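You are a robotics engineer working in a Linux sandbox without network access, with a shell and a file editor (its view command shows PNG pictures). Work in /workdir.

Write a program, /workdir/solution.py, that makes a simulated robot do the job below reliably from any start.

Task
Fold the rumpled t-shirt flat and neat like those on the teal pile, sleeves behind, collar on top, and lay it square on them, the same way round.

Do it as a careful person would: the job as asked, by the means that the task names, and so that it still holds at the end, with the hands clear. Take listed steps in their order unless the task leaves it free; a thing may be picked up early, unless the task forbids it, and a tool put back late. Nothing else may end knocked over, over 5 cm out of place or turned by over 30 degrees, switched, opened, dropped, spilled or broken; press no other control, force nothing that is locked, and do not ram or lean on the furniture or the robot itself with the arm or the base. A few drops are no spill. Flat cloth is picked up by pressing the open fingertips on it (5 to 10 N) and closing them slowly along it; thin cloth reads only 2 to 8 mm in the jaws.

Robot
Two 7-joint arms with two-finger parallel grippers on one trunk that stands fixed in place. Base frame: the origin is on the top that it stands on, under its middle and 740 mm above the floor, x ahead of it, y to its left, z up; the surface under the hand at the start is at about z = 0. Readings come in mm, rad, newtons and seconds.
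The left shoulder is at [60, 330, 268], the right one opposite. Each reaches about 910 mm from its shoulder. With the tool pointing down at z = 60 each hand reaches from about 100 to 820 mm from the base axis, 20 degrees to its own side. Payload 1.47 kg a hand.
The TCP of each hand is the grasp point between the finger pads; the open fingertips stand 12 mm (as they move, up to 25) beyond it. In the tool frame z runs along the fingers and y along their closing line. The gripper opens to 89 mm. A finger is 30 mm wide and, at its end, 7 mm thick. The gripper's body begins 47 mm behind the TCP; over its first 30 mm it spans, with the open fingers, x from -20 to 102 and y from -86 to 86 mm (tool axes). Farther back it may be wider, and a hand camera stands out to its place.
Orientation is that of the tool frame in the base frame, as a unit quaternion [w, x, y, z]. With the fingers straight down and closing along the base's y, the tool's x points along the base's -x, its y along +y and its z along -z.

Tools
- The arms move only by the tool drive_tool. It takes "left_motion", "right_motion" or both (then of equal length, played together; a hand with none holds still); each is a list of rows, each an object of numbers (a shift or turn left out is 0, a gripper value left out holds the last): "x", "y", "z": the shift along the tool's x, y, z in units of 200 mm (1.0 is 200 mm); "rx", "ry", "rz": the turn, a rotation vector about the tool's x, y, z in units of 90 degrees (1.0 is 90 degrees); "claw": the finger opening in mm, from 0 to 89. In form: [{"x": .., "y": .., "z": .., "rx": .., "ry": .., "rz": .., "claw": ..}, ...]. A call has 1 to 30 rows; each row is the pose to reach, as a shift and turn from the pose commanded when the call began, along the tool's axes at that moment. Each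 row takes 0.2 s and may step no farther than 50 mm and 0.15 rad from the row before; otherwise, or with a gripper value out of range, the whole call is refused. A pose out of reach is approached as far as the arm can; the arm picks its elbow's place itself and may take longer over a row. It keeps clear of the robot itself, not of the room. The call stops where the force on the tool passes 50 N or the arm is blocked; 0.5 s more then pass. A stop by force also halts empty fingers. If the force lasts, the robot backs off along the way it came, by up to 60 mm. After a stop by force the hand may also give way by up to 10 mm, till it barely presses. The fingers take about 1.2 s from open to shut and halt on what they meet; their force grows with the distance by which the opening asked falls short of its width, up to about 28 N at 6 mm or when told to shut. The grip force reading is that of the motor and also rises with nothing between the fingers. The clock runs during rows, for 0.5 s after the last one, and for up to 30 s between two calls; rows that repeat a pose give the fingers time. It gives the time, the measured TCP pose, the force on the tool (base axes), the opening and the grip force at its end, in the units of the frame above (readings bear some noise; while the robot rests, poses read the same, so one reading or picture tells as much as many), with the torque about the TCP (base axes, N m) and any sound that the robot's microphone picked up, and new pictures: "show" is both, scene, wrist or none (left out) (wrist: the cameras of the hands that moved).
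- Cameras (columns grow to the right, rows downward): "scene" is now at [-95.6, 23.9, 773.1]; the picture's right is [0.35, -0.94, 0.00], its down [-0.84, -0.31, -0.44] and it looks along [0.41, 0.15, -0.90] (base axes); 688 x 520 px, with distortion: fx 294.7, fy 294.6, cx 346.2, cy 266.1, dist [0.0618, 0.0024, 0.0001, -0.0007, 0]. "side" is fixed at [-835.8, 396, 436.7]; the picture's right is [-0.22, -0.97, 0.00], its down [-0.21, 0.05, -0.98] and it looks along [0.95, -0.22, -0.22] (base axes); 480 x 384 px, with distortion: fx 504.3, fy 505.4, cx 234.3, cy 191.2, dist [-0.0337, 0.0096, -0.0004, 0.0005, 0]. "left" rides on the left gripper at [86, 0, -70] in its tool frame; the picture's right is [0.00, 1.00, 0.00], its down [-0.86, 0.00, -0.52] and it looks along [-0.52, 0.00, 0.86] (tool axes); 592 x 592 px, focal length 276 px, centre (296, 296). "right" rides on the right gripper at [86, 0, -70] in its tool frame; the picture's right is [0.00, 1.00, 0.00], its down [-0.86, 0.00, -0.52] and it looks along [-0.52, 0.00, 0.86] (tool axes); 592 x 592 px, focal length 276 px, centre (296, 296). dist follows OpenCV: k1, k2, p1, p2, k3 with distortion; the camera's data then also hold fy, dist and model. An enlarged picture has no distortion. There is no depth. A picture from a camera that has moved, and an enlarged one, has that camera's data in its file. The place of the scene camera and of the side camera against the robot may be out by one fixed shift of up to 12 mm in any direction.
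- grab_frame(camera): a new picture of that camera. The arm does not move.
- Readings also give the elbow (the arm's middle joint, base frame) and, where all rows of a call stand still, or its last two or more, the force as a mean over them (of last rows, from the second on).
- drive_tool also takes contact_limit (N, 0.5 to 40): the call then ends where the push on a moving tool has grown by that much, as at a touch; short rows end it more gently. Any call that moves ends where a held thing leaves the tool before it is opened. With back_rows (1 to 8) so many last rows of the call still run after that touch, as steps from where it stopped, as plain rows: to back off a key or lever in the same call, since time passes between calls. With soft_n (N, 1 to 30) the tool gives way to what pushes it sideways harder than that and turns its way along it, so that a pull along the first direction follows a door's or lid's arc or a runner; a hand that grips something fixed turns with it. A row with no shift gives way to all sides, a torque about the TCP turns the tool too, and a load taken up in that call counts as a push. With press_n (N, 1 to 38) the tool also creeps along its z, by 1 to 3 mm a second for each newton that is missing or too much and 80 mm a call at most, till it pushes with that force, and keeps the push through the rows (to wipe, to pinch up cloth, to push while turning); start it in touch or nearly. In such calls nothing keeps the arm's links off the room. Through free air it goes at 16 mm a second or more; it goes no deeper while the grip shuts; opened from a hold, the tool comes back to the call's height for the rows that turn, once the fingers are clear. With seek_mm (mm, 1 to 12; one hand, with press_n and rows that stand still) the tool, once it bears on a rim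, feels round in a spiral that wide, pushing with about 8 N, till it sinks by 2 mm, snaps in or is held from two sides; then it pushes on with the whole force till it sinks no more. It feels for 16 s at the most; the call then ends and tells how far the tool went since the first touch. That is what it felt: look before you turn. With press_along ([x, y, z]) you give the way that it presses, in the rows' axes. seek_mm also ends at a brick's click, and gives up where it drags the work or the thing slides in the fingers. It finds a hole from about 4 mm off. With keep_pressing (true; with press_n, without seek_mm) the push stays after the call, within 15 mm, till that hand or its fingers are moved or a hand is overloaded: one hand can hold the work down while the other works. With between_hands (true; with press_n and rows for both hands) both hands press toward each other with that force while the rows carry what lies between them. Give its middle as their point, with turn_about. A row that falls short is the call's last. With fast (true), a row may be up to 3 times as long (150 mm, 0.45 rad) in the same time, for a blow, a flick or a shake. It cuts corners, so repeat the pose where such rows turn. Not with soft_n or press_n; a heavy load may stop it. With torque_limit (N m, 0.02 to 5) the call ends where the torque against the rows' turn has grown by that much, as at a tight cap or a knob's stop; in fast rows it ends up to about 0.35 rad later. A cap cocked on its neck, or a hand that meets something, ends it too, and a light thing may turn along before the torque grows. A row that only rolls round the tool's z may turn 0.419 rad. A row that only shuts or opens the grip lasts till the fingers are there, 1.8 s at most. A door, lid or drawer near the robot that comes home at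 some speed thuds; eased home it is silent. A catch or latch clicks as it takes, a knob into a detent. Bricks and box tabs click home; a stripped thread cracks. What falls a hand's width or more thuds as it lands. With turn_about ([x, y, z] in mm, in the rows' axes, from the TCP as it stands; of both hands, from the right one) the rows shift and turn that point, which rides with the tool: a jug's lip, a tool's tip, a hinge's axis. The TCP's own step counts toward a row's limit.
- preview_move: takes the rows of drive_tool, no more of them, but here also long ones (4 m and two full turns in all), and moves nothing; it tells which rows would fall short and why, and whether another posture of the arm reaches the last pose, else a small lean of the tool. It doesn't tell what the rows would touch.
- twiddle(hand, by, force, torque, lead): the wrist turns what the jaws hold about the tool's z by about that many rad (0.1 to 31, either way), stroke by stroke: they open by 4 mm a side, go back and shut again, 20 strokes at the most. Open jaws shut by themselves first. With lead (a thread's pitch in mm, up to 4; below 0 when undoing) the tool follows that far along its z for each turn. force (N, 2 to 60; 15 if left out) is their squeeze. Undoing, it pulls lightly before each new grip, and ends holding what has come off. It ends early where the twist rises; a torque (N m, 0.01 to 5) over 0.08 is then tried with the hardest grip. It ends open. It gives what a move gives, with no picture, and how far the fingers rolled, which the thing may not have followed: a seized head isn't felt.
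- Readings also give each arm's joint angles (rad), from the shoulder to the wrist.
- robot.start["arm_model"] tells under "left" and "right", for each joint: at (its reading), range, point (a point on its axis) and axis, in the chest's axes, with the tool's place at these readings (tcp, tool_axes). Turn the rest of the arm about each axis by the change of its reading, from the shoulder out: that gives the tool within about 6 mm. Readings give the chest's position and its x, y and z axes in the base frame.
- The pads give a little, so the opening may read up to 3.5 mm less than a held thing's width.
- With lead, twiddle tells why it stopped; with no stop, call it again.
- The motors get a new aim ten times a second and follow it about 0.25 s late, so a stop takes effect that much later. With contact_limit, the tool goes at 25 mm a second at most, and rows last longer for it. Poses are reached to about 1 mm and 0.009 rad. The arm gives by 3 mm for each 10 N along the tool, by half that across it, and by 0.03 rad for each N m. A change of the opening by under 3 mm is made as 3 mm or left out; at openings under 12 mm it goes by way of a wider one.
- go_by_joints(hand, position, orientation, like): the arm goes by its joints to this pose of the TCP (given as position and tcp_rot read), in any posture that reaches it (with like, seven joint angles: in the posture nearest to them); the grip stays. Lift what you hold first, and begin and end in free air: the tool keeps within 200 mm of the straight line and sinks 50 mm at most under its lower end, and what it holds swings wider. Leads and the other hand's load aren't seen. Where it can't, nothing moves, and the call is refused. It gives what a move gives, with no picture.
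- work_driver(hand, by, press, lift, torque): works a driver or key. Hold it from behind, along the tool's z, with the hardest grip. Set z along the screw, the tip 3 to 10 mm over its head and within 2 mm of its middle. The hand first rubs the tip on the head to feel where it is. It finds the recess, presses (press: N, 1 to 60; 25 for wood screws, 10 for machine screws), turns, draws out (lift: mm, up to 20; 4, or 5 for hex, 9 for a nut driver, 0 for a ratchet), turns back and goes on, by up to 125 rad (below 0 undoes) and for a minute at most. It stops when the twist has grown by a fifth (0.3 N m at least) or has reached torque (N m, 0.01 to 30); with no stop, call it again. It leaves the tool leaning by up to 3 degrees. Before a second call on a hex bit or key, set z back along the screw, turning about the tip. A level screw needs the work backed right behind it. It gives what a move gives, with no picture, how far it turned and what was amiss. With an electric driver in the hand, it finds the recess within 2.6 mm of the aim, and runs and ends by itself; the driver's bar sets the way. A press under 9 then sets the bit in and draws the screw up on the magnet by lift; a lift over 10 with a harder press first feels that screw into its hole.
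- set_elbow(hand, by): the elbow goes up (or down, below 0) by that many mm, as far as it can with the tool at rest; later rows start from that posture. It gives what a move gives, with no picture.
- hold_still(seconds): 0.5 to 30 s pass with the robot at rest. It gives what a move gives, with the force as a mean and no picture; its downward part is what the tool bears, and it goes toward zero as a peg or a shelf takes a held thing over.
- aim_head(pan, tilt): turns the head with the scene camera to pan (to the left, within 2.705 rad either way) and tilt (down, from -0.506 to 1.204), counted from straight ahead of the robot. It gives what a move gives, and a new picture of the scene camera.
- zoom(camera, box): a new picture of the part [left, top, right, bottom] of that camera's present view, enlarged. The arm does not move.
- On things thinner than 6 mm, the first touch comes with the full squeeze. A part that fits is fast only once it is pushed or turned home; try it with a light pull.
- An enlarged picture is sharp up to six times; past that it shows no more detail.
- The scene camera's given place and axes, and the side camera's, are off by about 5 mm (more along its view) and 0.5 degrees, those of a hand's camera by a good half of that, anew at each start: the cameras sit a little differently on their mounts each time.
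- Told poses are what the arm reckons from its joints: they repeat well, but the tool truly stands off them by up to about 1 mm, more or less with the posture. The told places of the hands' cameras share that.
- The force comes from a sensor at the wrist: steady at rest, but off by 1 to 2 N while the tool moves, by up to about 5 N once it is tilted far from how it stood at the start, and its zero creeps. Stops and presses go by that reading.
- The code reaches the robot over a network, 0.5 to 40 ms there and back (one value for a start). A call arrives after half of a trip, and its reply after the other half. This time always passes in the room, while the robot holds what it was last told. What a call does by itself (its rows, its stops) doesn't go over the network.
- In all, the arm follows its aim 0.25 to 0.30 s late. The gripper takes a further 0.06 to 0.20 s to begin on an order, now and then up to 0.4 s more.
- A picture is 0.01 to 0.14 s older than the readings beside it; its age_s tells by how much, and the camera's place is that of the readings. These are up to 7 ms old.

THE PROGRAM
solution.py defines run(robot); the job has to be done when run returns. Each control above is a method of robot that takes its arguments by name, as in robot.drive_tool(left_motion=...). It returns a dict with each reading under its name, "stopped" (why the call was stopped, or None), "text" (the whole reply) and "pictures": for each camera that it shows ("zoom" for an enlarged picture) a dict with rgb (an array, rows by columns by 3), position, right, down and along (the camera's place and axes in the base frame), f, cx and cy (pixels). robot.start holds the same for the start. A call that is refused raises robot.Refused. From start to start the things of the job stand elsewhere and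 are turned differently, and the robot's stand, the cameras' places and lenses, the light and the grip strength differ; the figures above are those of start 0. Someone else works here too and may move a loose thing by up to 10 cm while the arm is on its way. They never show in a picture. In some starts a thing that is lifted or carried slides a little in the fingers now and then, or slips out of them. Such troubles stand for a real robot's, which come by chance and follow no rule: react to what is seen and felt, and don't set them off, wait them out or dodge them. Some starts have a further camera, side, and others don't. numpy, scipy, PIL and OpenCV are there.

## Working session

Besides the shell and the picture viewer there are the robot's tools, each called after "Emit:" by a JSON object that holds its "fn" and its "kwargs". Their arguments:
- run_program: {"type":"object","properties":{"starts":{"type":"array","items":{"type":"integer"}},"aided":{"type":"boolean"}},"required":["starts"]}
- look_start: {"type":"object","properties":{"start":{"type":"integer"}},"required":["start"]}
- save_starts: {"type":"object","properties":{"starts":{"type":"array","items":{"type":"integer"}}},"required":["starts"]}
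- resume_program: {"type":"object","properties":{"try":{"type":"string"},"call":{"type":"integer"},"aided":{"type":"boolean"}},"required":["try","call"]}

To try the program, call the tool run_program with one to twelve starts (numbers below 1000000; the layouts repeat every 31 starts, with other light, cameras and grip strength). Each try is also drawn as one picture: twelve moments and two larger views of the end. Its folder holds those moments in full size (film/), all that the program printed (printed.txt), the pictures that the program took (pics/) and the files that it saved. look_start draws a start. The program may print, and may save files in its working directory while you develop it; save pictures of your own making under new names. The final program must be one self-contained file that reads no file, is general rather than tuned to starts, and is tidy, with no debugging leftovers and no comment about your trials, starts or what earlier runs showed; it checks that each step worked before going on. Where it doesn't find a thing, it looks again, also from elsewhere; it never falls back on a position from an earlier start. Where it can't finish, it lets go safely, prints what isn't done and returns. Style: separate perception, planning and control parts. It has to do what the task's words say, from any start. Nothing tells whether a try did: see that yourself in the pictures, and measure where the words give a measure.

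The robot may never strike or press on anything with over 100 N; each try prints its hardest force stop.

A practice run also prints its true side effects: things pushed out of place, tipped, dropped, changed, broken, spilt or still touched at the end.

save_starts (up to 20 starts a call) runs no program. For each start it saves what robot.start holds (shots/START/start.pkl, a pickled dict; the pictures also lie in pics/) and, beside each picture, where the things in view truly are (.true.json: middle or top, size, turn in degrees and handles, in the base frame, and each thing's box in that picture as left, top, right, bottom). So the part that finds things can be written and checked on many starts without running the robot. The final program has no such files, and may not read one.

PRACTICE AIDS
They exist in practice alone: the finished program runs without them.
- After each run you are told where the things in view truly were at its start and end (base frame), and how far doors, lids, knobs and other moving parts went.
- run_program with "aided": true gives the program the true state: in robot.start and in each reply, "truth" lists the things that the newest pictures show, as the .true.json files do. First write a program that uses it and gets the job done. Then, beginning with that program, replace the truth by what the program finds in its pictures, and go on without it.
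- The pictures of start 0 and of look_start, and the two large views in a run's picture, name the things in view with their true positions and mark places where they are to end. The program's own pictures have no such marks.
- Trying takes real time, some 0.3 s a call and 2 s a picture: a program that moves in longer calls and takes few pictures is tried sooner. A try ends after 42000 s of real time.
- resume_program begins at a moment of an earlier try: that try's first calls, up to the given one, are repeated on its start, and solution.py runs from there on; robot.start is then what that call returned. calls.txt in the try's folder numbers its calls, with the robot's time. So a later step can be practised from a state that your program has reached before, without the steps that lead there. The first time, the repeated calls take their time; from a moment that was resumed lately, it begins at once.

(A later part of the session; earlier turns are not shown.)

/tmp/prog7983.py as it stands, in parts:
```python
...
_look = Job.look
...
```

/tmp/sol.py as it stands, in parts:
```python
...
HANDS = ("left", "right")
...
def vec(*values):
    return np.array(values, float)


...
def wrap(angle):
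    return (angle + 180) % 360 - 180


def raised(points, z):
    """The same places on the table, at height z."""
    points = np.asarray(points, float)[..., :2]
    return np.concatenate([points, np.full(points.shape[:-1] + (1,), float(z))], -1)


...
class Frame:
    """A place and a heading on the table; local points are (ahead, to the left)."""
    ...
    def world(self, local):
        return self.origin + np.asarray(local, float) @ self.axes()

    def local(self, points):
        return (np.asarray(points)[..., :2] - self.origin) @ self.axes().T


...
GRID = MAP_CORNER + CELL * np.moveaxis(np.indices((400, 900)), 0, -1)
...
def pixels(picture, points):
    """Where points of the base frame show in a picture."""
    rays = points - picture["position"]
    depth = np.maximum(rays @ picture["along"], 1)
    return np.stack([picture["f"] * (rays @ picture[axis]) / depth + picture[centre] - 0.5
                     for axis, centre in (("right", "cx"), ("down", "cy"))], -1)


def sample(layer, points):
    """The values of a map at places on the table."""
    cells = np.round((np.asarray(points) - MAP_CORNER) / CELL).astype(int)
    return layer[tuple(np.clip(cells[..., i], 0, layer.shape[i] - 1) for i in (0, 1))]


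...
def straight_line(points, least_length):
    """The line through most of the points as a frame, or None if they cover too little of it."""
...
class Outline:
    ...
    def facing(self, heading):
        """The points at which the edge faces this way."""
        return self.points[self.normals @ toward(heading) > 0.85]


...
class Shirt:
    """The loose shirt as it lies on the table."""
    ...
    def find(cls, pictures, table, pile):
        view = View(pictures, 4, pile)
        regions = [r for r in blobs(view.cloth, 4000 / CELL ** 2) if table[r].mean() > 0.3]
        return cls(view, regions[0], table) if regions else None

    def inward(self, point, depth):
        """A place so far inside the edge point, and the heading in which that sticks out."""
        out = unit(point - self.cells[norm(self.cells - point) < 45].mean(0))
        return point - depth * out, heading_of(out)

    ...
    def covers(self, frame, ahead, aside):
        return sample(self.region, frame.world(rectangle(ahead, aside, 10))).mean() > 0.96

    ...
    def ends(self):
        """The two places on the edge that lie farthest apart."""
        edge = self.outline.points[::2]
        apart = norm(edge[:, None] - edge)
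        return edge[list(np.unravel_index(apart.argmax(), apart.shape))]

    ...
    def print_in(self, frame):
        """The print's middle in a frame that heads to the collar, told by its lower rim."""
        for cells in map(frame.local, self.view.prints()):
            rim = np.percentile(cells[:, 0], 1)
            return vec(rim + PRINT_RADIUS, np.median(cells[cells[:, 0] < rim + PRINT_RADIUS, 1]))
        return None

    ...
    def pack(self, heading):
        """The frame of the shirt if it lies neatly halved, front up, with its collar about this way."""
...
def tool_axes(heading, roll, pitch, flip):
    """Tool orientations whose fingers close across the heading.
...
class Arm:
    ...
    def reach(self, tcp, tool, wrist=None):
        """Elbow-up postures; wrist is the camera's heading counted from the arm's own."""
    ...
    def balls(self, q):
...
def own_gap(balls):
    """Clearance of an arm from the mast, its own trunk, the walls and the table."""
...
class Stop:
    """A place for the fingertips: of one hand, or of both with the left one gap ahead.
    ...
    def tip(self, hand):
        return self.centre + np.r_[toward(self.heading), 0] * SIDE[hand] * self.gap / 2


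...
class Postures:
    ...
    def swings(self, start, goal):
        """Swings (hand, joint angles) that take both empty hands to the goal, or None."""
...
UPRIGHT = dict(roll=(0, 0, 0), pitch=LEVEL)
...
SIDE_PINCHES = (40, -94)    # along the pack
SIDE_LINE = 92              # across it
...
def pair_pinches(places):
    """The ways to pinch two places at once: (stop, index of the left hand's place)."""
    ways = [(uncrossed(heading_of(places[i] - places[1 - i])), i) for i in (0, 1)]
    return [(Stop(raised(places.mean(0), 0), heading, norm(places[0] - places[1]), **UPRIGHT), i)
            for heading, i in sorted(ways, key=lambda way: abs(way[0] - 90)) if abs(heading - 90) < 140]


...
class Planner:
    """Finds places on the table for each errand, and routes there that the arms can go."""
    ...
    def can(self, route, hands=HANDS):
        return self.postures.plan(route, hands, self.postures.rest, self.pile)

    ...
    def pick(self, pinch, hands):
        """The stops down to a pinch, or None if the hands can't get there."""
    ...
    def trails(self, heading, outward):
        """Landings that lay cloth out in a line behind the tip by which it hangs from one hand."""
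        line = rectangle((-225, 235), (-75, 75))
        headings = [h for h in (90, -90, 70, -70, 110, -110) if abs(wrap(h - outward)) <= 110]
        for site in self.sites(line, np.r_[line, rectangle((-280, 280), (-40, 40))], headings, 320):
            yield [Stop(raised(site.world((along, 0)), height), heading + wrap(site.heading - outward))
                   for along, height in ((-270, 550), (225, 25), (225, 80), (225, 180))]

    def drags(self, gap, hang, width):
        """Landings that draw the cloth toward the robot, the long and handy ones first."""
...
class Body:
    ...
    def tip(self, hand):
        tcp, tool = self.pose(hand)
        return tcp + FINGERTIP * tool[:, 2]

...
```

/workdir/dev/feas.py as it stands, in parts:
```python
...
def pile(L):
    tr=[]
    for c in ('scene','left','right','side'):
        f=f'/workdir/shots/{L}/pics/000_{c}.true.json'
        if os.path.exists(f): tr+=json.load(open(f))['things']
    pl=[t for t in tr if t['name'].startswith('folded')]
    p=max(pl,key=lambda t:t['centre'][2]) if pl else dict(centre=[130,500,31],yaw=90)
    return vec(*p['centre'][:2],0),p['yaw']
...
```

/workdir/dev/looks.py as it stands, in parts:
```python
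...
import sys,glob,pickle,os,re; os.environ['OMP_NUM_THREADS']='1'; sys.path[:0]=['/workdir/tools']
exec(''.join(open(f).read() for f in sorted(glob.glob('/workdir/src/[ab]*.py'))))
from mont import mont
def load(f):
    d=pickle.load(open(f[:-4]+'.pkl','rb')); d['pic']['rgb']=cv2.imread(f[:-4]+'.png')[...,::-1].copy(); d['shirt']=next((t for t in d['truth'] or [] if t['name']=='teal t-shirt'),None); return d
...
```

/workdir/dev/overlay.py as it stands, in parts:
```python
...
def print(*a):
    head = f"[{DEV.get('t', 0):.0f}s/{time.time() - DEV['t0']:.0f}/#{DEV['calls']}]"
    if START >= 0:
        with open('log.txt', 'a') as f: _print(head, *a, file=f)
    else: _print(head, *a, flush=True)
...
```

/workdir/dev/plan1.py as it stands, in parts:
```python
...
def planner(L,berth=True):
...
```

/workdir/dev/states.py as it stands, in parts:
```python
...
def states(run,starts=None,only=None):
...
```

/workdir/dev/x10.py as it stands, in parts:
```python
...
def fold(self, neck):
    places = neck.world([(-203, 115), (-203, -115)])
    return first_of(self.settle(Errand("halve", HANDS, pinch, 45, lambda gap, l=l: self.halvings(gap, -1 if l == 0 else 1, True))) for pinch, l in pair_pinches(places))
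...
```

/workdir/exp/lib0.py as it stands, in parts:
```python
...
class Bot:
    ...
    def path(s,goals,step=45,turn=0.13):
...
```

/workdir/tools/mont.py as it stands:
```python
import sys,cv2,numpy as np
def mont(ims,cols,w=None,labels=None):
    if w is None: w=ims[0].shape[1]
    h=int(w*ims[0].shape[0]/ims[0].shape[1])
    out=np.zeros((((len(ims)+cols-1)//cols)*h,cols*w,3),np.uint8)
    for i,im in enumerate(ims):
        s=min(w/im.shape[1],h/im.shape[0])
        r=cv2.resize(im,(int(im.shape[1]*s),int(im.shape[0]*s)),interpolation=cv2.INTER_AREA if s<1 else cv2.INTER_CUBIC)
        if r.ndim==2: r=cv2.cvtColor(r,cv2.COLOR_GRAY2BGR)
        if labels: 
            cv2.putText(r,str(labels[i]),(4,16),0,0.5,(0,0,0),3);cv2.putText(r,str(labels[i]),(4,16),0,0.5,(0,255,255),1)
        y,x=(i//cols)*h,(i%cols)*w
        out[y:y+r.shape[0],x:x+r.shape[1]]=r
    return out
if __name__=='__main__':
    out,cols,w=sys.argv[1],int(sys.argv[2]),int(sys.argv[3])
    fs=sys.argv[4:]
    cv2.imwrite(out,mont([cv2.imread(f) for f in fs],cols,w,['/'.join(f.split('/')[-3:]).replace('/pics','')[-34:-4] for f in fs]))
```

View /workdir/view/a.png

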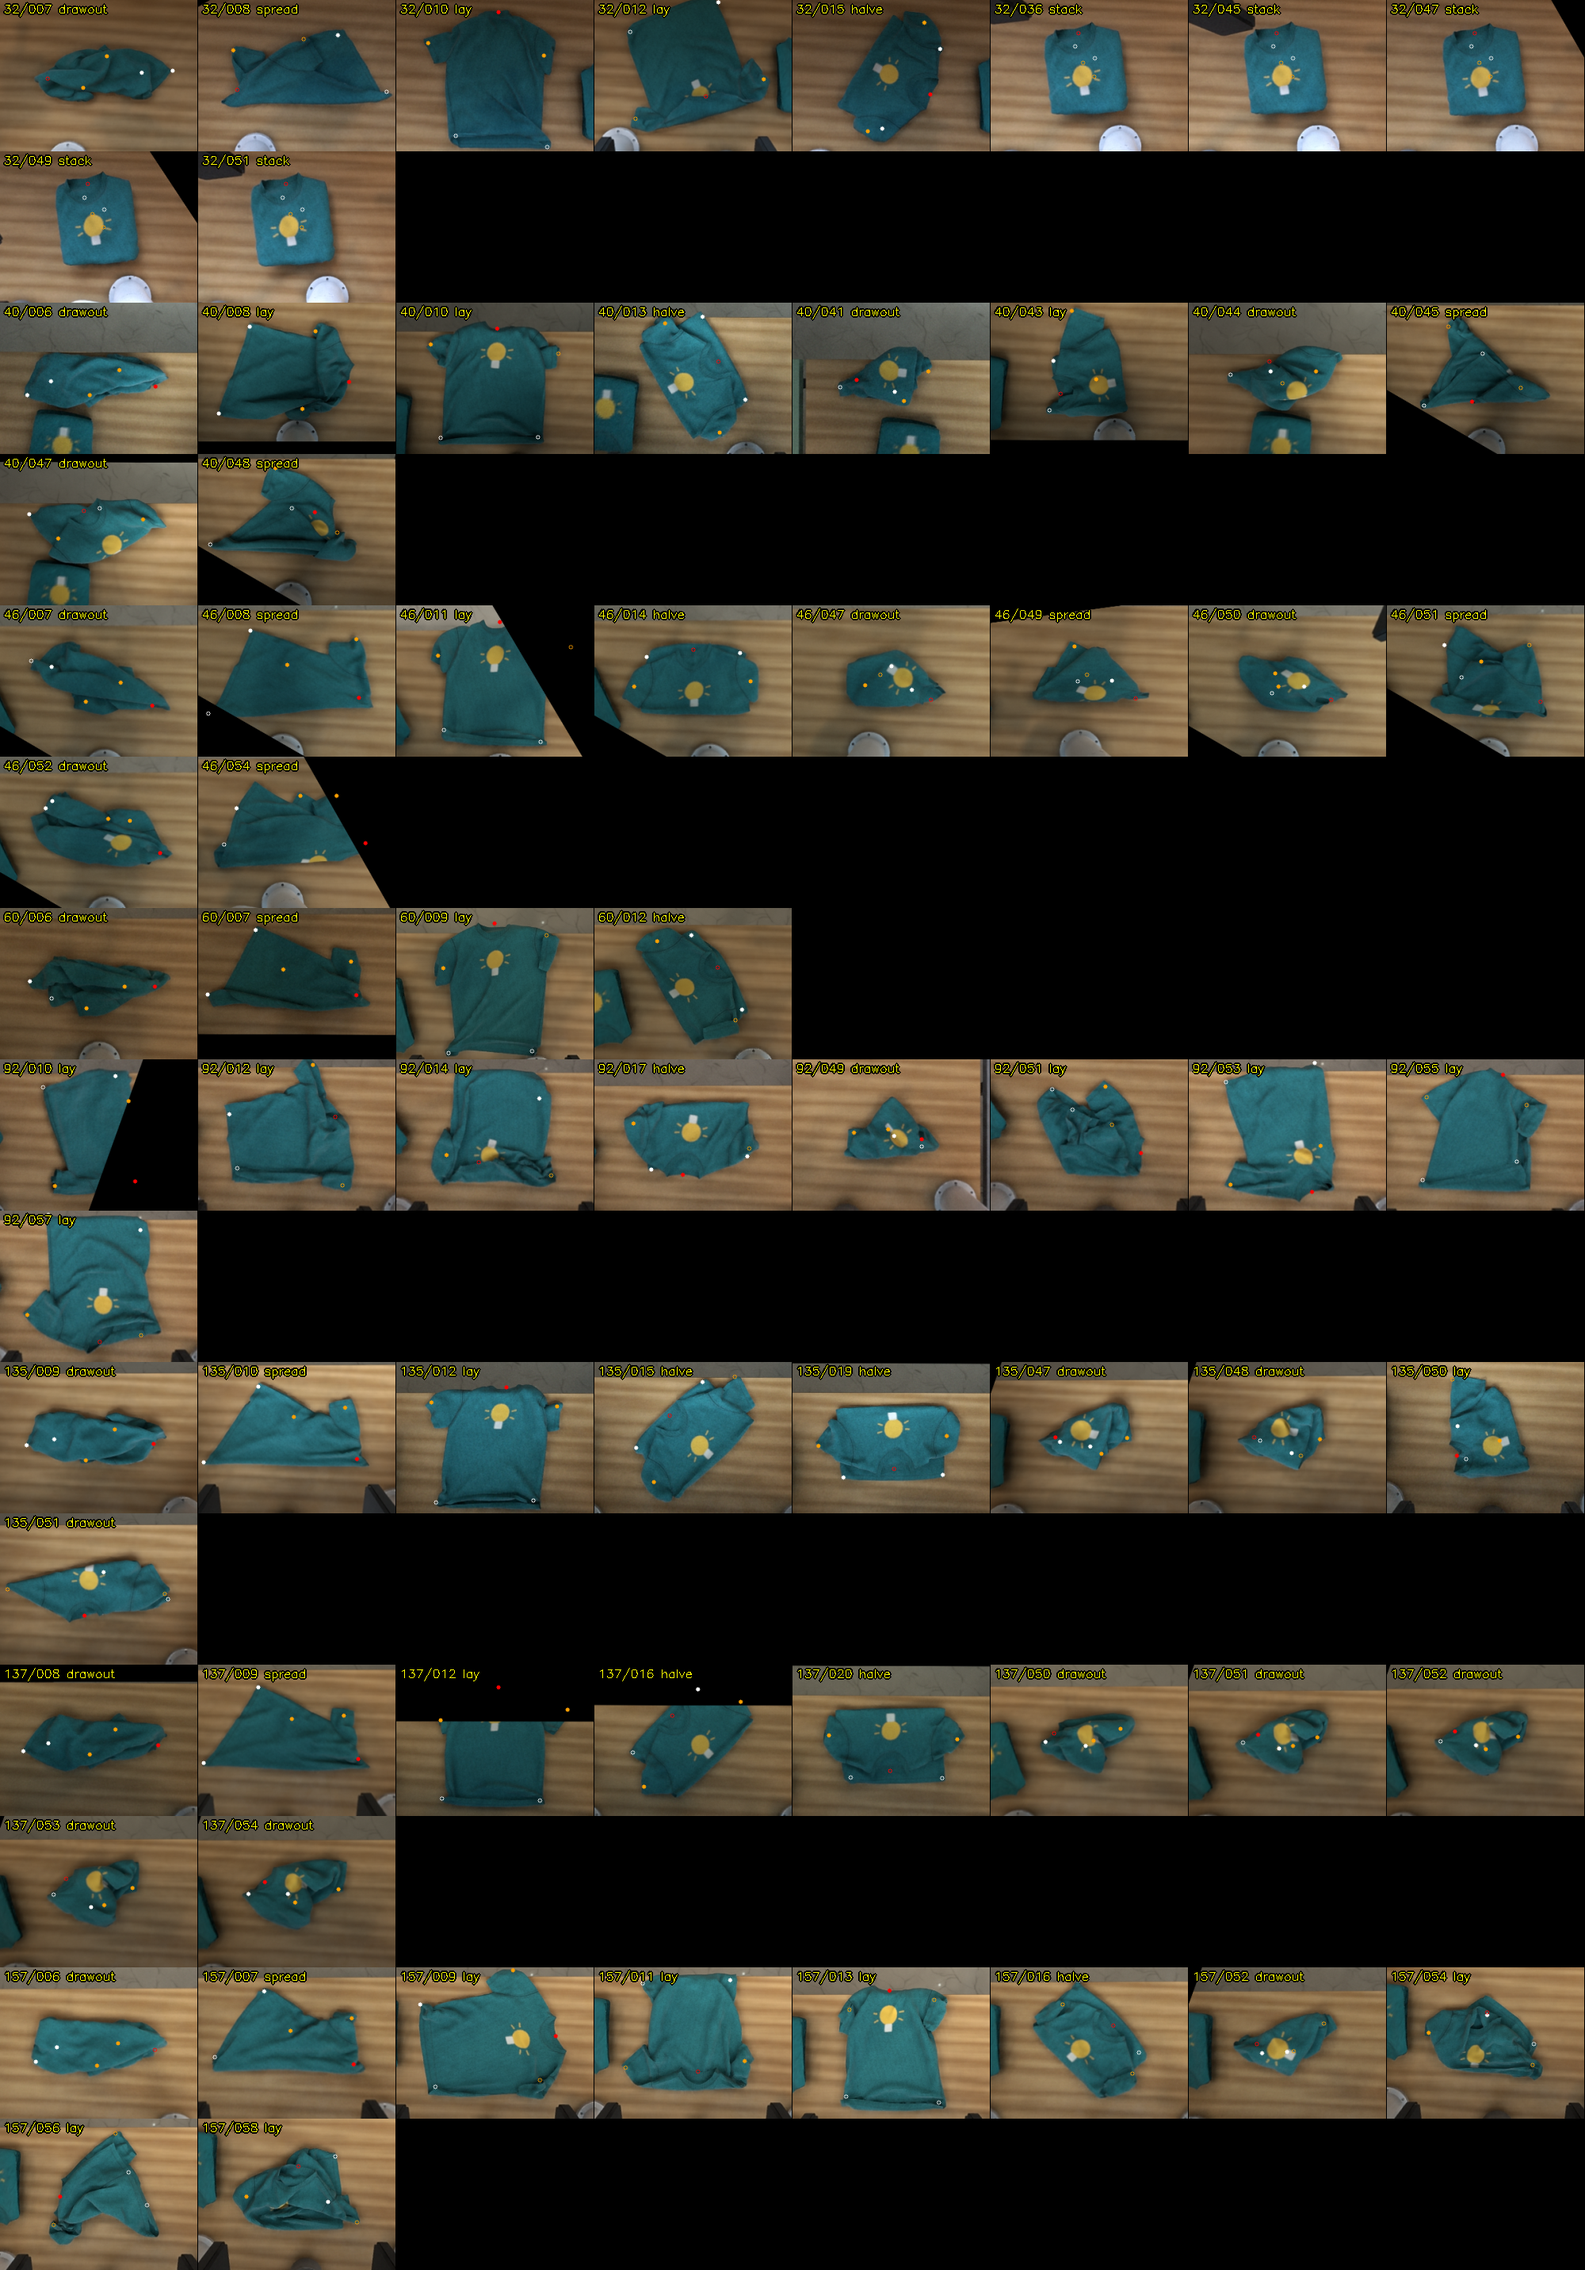

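```bash
cd /workdir; cat dev/plan1.py; cat > dev/hemreach.py <<'EOF'
import sys; sys.path.insert(0,'/workdir/dev'); from plan1 import *
for L in range(int(sys.argv[1]),31,2):
    P=planner(L)
    if not P.sides: continue
    l=next(P.drags(473,300,503),None)
    if l is None: print(L,'no spread'); continue
    site=Frame(l[2].centre[:2],l[2].heading); out=[]
    for s in (1,-1):
        hem=site.world([(s*100,-190),(s*237,20)])
        out.append(f"{s:+d} {hem.round().tolist()} {any(P.pick(p,HANDS) for p,_ in pair_pinches(hem))}")
    t=[next(P.trails(h,h),None) for h in (90,-90)]
    print(L,P.pile.origin.round(),site.origin.round(),site.heading,*out,'trail',[x and x[1].centre[:2].round().tolist() for x in t],flush=True)
EOF
(python dev/hemreach.py 0 > /tmp/h0 &  python dev/hemreach.py 1 > /tmp/h1; wait); sleep 5; sort -n /tmp/h0 /tmp/h1 | sed 's/\.0//g'
```

```text
import sys,pickle,time,os; os.environ['OMP_NUM_THREADS']='1'; sys.path[:0]=['/workdir/dev','/workdir/sim']
import glob; exec(''.join(open(f).read() for f in sorted(glob.glob('/workdir/src/*.py'))))
from feas import pile as truepile
from mock import EDGE,YMID
st=pickle.load(open('/workdir/shots/0/start.pkl','rb')); PS=Postures(st)
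PILE=[None]
def planner(L,berth=True):
    c,yaw=truepile(L); table=(GRID[...,0]<EDGE[L])&(abs(GRID[...,1]-YMID[L])<600)
    if L==20: c=vec(98,513)
    P=Planner(PS,table,Frame(c[:2],wrap(yaw+90)))
    if berth and not P.sides:
        out=list(P.pushes(P.pile.origin,P.berth.origin)); Q=Planner(PS,table,P.berth); back=list(Q.pushes(Q.pile.origin,P.pile.origin))
        print(L,'pushes',[p and (p.flips,PS.swings(p.first,PS.rest) is not None,PS.swings(p.last,PS.rest) is not None) for p in out+back],Q.sides); P=Q
    PILE[0]=P.pile
    return P
0 [239. -53.] [254. 343.] 90 +1 [[444, 443], [234, 580]] False -1 [[444, 243], [234, 106]] True trail [[482, 235], [482, -215]]
1 [ 290. -231.] [254. 167.] 90 +1 [[444, 267], [234, 404]] True -1 [[444, 67], [234, -70]] True trail [[311, 411], [311, -39]]
2 [318. 348.] [235. -49.] 90 +1 [[425, 51], [215, 188]] True -1 [[425, -149], [215, -286]] True trail [[311, 156], [311, -294]]
3 [270. 149.] [ 197. -265.] 90 +1 [[387, -165], [177, -28]] True -1 [[387, -365], [177, -502]] False trail [[330, -40], [330, -490]]
4 [285. 296.] [ 197. -108.] 90 +1 [[387, -8], [177, 129]] True -1 [[387, -208], [177, -345]] True trail [[311, 97], [311, -353]]
5 [205. 143.] [ 197. -265.] 90 +1 [[387, -165], [177, -28]] True -1 [[387, -365], [177, -502]] False trail [[311, -79], [311, -529]]
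6 [206. 101.] [ 197. -285.] 90 +1 [[387, -185], [177, -48]] False -1 [[387, -385], [177, -522]] False trail [[311, -79], [311, -529]]
7 [ 268. -238.] [254. 186.] 90 +1 [[444, 286], [234, 423]] False -1 [[444, 86], [234, -51]] True trail [[329, 241], [483, -162]]
8 [229.  81.] [ 235. -343.] 90 +1 [[425, -243], [215, -106]] True -1 [[425, -443], [215, -580]] False trail [[407, -73], [272, -457]]
9 [202.  82.] [ 235. -324.] 90 +1 [[425, -224], [215, -87]] True -1 [[425, -424], [215, -561]] False trail [[406, 78], [272, -378]]
10 [185. 136.] [ 235. -245.] 90 +1 [[425, -145], [215, -8]] True -1 [[425, -345], [215, -482]] False trail [[406, 235], [406, -215]]
11 [280. 390.] [235. -10.] 90 +1 [[425, 90], [215, 227]] True -1 [[425, -110], [215, -247]] True trail [[311, 196], [311, -254]]
11 pushes [({'left': 0}, True, True), ({'left': 0}, True, True), ({'left': 0}, True, True), ({'left': 0}, True, True)] [('right', 1)]
12 [249. 135.] [ 178. -265.] 90 +1 [[368, -165], [158, -28]] True -1 [[368, -365], [158, -502]] False trail [[311, -99], [311, -549]]
13 [264. 410.] [235. -10.] 90 +1 [[425, 90], [215, 227]] True -1 [[425, -110], [215, -247]] True trail [[311, 215], [311, -235]]
14 [226.  59.] [ 197. -363.] 90 +1 [[387, -263], [177, -126]] True -1 [[387, -463], [177, -600]] False trail [[311, -177], [311, -627]]
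15 [229.  46.] [ 235. -363.] 90 +1 [[425, -263], [215, -126]] True -1 [[425, -463], [215, -600]] False trail [[407, -93], [253, -516]]
16 [259. 118.] [ 235. -285.] 90 +1 [[425, -185], [215, -48]] False -1 [[425, -385], [215, -522]] False trail [[407, -34], [253, -457]]
17 [283. 148.] [ 235. -285.] 90 +1 [[425, -185], [215, -48]] True -1 [[425, -385], [215, -522]] False trail [[311, -79], [311, -529]]
18 [231. 139.] [ 197. -285.] 90 +1 [[387, -185], [177, -48]] True -1 [[387, -385], [177, -522]] False trail [[311, -79], [311, -529]]
19 [ 275. -250.] [254. 147.] 90 +1 [[444, 247], [234, 384]] True -1 [[444, 47], [234, -90]] True trail [[311, 411], [311, -39]]
20 [280. 390.] [178.  10.] 90 +1 [[368, 110], [158, 247]] True -1 [[368, -90], [158, -227]] True trail [[311, 196], [311, -254]]
20 pushes [({'left': 0}, True, True), ({'left': 0}, True, True), ({'left': 0}, True, True), ({'left': 0}, True, True)] [('right', 1)]
21 [225. 112.] [ 178. -265.] 90 +1 [[368, -165], [158, -28]] True -1 [[368, -365], [158, -502]] False trail [[311, -79], [311, -529]]
22 [285. 154.] [ 197. -245.] 90 +1 [[387, -145], [177, -8]] True -1 [[387, -345], [177, -482]] False trail [[311, -40], [311, -490]]
23 [226.  33.] [ 235. -363.] 90 +1 [[425, -263], [215, -126]] True -1 [[425, -463], [215, -600]] False trail [[311, -177], [253, -555]]
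24 [205. 105.] [ 235. -304.] 90 +1 [[425, -204], [215, -67]] True -1 [[425, -404], [215, -541]] False trail [[407, 25], [272, -398]]
25 [272. 210.] [ 235. -226.] 90 +1 [[425, -126], [215, 11]] True -1 [[425, -326], [215, -463]] False trail [[388, 45], [234, -378]]
26 [ 242. -106.] [254. 285.] 90 +1 [[444, 385], [234, 522]] False -1 [[444, 185], [234, 48]] True trail [[482, 235], [482, -215]]
27 [248.  76.] [ 235. -363.] 90 +1 [[425, -263], [215, -126]] True -1 [[425, -463], [215, -600]] False trail [[407, -112], [272, -496]]
28 [328. 222.] [ 235. -167.] 90 +1 [[425, -67], [215, 70]] True -1 [[425, -267], [215, -404]] True trail [[311, 19], [311, -431]]
29 [240. 135.] [ 235. -265.] 90 +1 [[425, -165], [215, -28]] True -1 [[425, -365], [215, -502]] False trail [[311, -60], [311, -510]]
30 [329. 390.] [235. -49.] 90 +1 [[425, 51], [215, 188]] True -1 [[425, -149], [215, -286]] True trail [[407, 202], [253, -221]]
30 pushes [({'left': 0}, True, True), ({'left': 0}, True, True)] [('right', 1)]
```

```bash
cd /workdir; cat > dev/why6.py <<'EOF'
import sys; sys.path.insert(0,'/workdir/dev'); from plan1 import *
import looks
for s,n in ((50,8),(50,13),(56,6)):
    d=looks.load(f'/workdir/runs/013_start{s}/{n:03d}_look.png'); L=s%31
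    table=(GRID[...,0]<EDGE[L])&(abs(GRID[...,1]-YMID[L])<600); pile=Frame(*d['pile']); P=Planner(PS,table,pile)
    sh=Shirt.find([d['pic']],table,pile); ends=np.array([sh.inward(e,18)[0] for e in sh.ends()]); print(s,n,ends.round().tolist(),pile.origin.round())
    for pinch,_ in pair_pinches(ends):
        pick=P.pick(pinch,HANDS); print('  heading',round(pinch.heading),'pick',bool(pick))
        if pick:
            for landing in itertools.islice(P.drags(473,300,503),4):
                hover = replace(landing[0], gap=pinch.gap); lift = replace(hover, centre=raised(pinch.centre, min(hover.centre[2], 330)), heading=pinch.heading)
                plan=P.can(pick+[lift,hover]+landing); print('    ',landing[0].centre.round(),landing[0].heading,bool(plan), plan and [PS.swings(e,PS.rest) is not None for e in (plan.first,plan.last)])
        else:
            for h in HANDS: print('    ',h,pinch.tip(h).round(),sample(P.clear,pinch.tip(h)[:2]), bool(P.can([Stop(pinch.tip(h)+(0,0,15),pinch.heading,**UPRIGHT)],(h,))))
EOF
python dev/why6.py
```

```text
50 8 [[303.0, -44.0], [223.0, 339.0]] [ 279. -253.]
  heading 102 pick False
     left [223. 339.   0.] 93.1814 False
     right [303. -44.   0.] 95.968994 True
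50 13 [[306.0, -51.0], [242.0, 346.0]] [ 279. -253.]
  heading 99 pick False
     left [242. 346.   0.] 114.0 True
     right [306. -51.   0.] 89.1814 True
56 6 [[252.0, -370.0], [336.0, 10.0]] [271. 213.]
  heading 78 pick False
     left [336.  10.   0.] 96.66358 True
     right [ 252. -370.    0.] 128.72559 True
```

```bash
cd /workdir; cat > dev/why7.py <<'EOF'
import sys; sys.path.insert(0,'/workdir/dev'); from plan1 import *
np.set_printoptions(precision=2,suppress=True,linewidth=170)
print(PS.arms['left'].limits.T)
for h,p,hd in (('left',(223,339),102),('left',(242,346),99),('right',(252,-370),78)):
    arm=PS.arms[h]; print(h,p)
    for z,rolls in ((15,[0]),(70,[0]),(170,[-30,-15,0,15,30])):
        for flip in (0,1):
            out=[]
            for roll in rolls:
              best=None
              for pitch in (-24,-12,0,12,24):
                tool=tool_axes(hd,roll,pitch,flip)[None]; tcp=vec(*p,z)[None]-25*tool[:,:,2]; q,miss=arm.reach(tcp,tool); b=arm.balls(q)
                r=(round(float(miss[0])),round(float(own_gap(b)[0])),round(float(q[0,3]),2),round(float(q[0,1]),2))
                if best is None or (r[0],-r[1])<(best[0],-best[1]): best=r
              out.append((roll,best))
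            print('   z',z,'flip',flip,out)
EOF
python dev/why7.py
```

```text
[[-3.05 -2.02 -3.05 -0.05 -3.05 -1.66 -3.05]
 [ 3.05  2.06  3.05  3.16  3.05  3.11  3.05]]
left (223, 339)
   z 15 flip 0 [(0, (14, 24, 3.11, -0.49))]
   z 15 flip 1 [(0, (15, 24, 3.11, -0.49))]
   z 70 flip 0 [(0, (0, -9, 3.08, -0.77))]
   z 70 flip 1 [(0, (0, -9, 3.08, -0.77))]
   z 170 flip 0 [(-30, (4, -33, 3.09, -1.41)), (-15, (0, -30, 3.08, -1.51)), (0, (0, -44, 2.87, -0.97)), (15, (0, 1, 2.73, -0.69)), (30, (0, 61, 2.59, -0.42))]
   z 170 flip 1 [(-30, (0, -15, 3.09, -1.41)), (-15, (0, -29, 3.08, -1.51)), (0, (0, -44, 2.87, -0.97)), (15, (0, 1, 2.73, -0.69)), (30, (0, 61, 2.59, -0.42))]
left (242, 346)
   z 15 flip 0 [(0, (0, 27, 3.09, -0.43))]
   z 15 flip 1 [(0, (0, 27, 3.09, -0.43))]
   z 70 flip 0 [(0, (0, 1, 3.05, -0.71))]
   z 70 flip 1 [(0, (0, 0, 3.05, -0.71))]
   z 170 flip 0 [(-30, (8, -17, 3.11, -1.47)), (-15, (0, -45, 3.04, -1.33)), (0, (0, -36, 2.89, -0.99)), (15, (0, 12, 2.7, -0.64)), (30, (0, 75, 2.54, -0.37))]
   z 170 flip 1 [(-30, (8, -17, 3.11, -1.47)), (-15, (0, -45, 3.04, -1.33)), (0, (0, -36, 2.89, -0.99)), (15, (0, 12, 2.73, -0.68)), (30, (0, 75, 2.57, -0.4))]
right (252, -370)
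   z 15 flip 0 [(0, (0, 32, 3.07, -0.39))]
   z 15 flip 1 [(0, (0, 32, 3.07, -0.39))]
   z 70 flip 0 [(0, (0, 19, 3.04, -0.67))]
   z 70 flip 1 [(0, (0, 19, 3.04, -0.67))]
   z 170 flip 0 [(-30, (27, -59, 3.11, -1.52)), (-15, (0, -30, 3.01, -1.21)), (0, (0, -16, 2.85, -0.89)), (15, (0, 31, 2.69, -0.61)), (30, (0, 91, 2.52, -0.34))]
   z 170 flip 1 [(-30, (27, -59, 3.11, -1.52)), (-15, (0, -30, 3.01, -1.21)), (0, (0, -16, 2.85, -0.9)), (15, (0, 31, 2.69, -0.61)), (30, (0, 91, 2.52, -0.34))]
```

```bash
cd /workdir; cat > dev/packs.py <<'EOF'
"""packs.py run starts : packs before stacking, in the pack's frame"""
import sys; sys.path.insert(0,'/workdir/dev'); from states import *
ims=[];lab=[]
for n,last,sh,t,d in states(sys.argv[1],list(map(int,sys.argv[2:])),['halve']):
    h=d['heading']; fold=straight_line(sh.outline.facing(h+180),120)
    if fold is None: F=Frame(sh.middle,h)
    else: F=Frame(fold.origin,h+wrap(2*(fold.heading-90-h))/2)
    m=sh.print_in(F); m=vec(85,0) if m is None else m; F=Frame(F.world((110,m[1])),F.heading); c=F.local(sh.cells)
    print(n,'across',c[:,1].min().round(),c[:,1].max().round(),'print',m[0].round(),'len',(c[abs(c[:,1])<70,0].max()+110).round(),'pack',sh.pack(h) is not None, 'fold>=170',straight_line(sh.outline.facing(h+180),170) is not None,'covers',sh.covers(F,(-90,60),(-135,135)),'top',t.get('top_z'))
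    g=F.world(vec(150,260)-np.moveaxis(np.indices((300,520)),0,-1))
    im=cv2.remap(d['pic']['rgb'][...,::-1],pixels(d['pic'],raised(g,6)).astype(np.float32),None,cv2.INTER_CUBIC)
    k=110/np.median(im[...,1][120:180,150:200]); im=np.clip(im*k,0,255).astype(np.uint8)
    for a in SIDE_PINCHES:
        for s in (1,-1): cv2.line(im,(260-s*SIDE_LINE-22,150-a),(260-s*SIDE_LINE+22,150-a),(255,255,255),1)
    ims.append(im); lab.append(n)
cv2.imwrite('/workdir/view/a.png',mont(ims,4,500,lab))
EOF
python dev/packs.py 013
```

```text
32/015 across -199.0 211.0 print 88.0 len 238.0 pack True fold>=170 True covers True top 34.0Traceback (most recent call last):
  File "/workdir/dev/packs.py", line 13, in <module>
    for a in SIDE_PINCHES:
             ^^^^^^^^^^^^
NameError: name 'SIDE_PINCHES' is not defined
```

View /workdir/view/a.png

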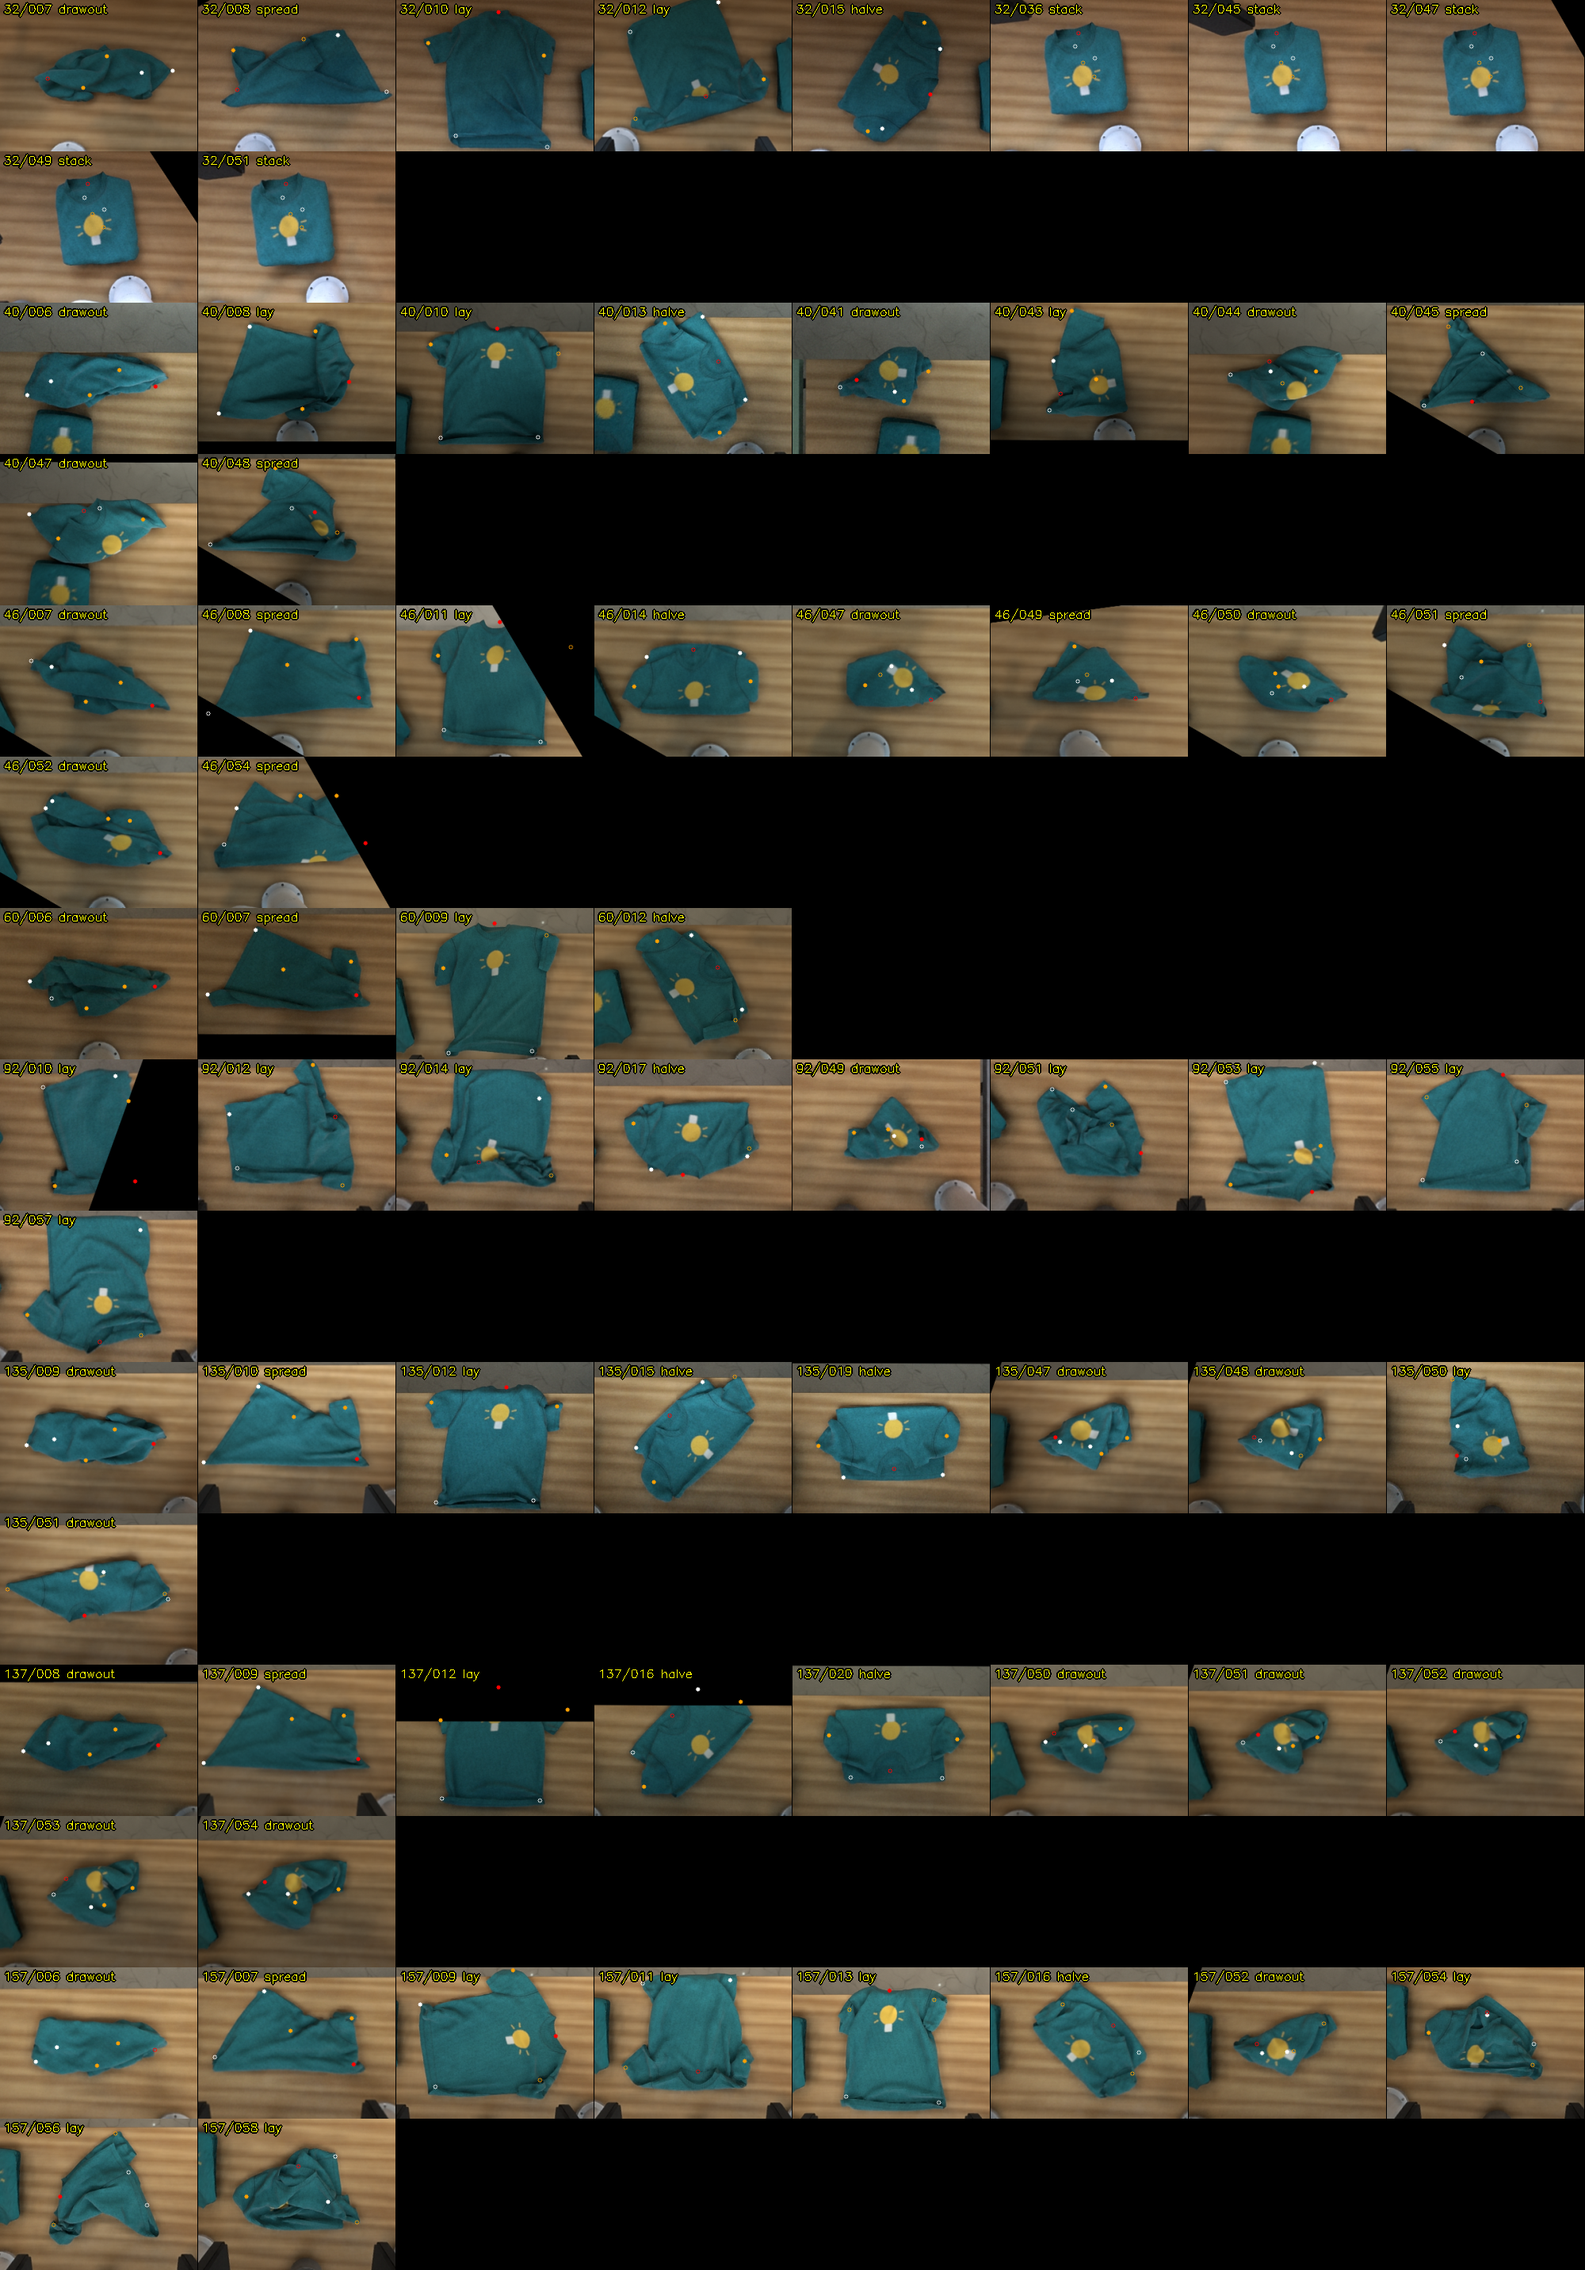

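```bash
cd /workdir; sed -i "s#src/\[ab\]\*.py#src/*.py#" dev/looks.py; python dev/packs.py 013
```

```text
32/015 across -199.0 211.0 print 88.0 len 238.0 pack True fold>=170 True covers True top 34.0
40/013 across -205.0 207.0 print 73.0 len 230.0 pack True fold>=170 True covers True top 37.0
46/014 across -199.0 215.0 print 77.0 len 218.0 pack True fold>=170 True covers True top 29.0
60/012 across -203.0 195.0 print 70.0 len 213.0 pack True fold>=170 True covers True top 30.0
92/017 across -202.0 206.0 print 91.0 len 229.0 pack True fold>=170 True covers True top 48.0
135/015 across -234.0 208.0 print 77.0 len 221.0 pack True fold>=170 True covers True top 33.0
135/019 across -237.0 202.0 print 71.0 len 228.0 pack True fold>=170 True covers True top 27.0
137/016 across -184.0 229.0 print 78.0 len 223.0 pack False fold>=170 True covers False top 37.0
137/020 across -207.0 224.0 print 69.0 len 230.0 pack True fold>=170 True covers True top 32.0
157/016 across -197.0 168.0 print 71.0 len 221.0 pack True fold>=170 True covers True top 37.0
```

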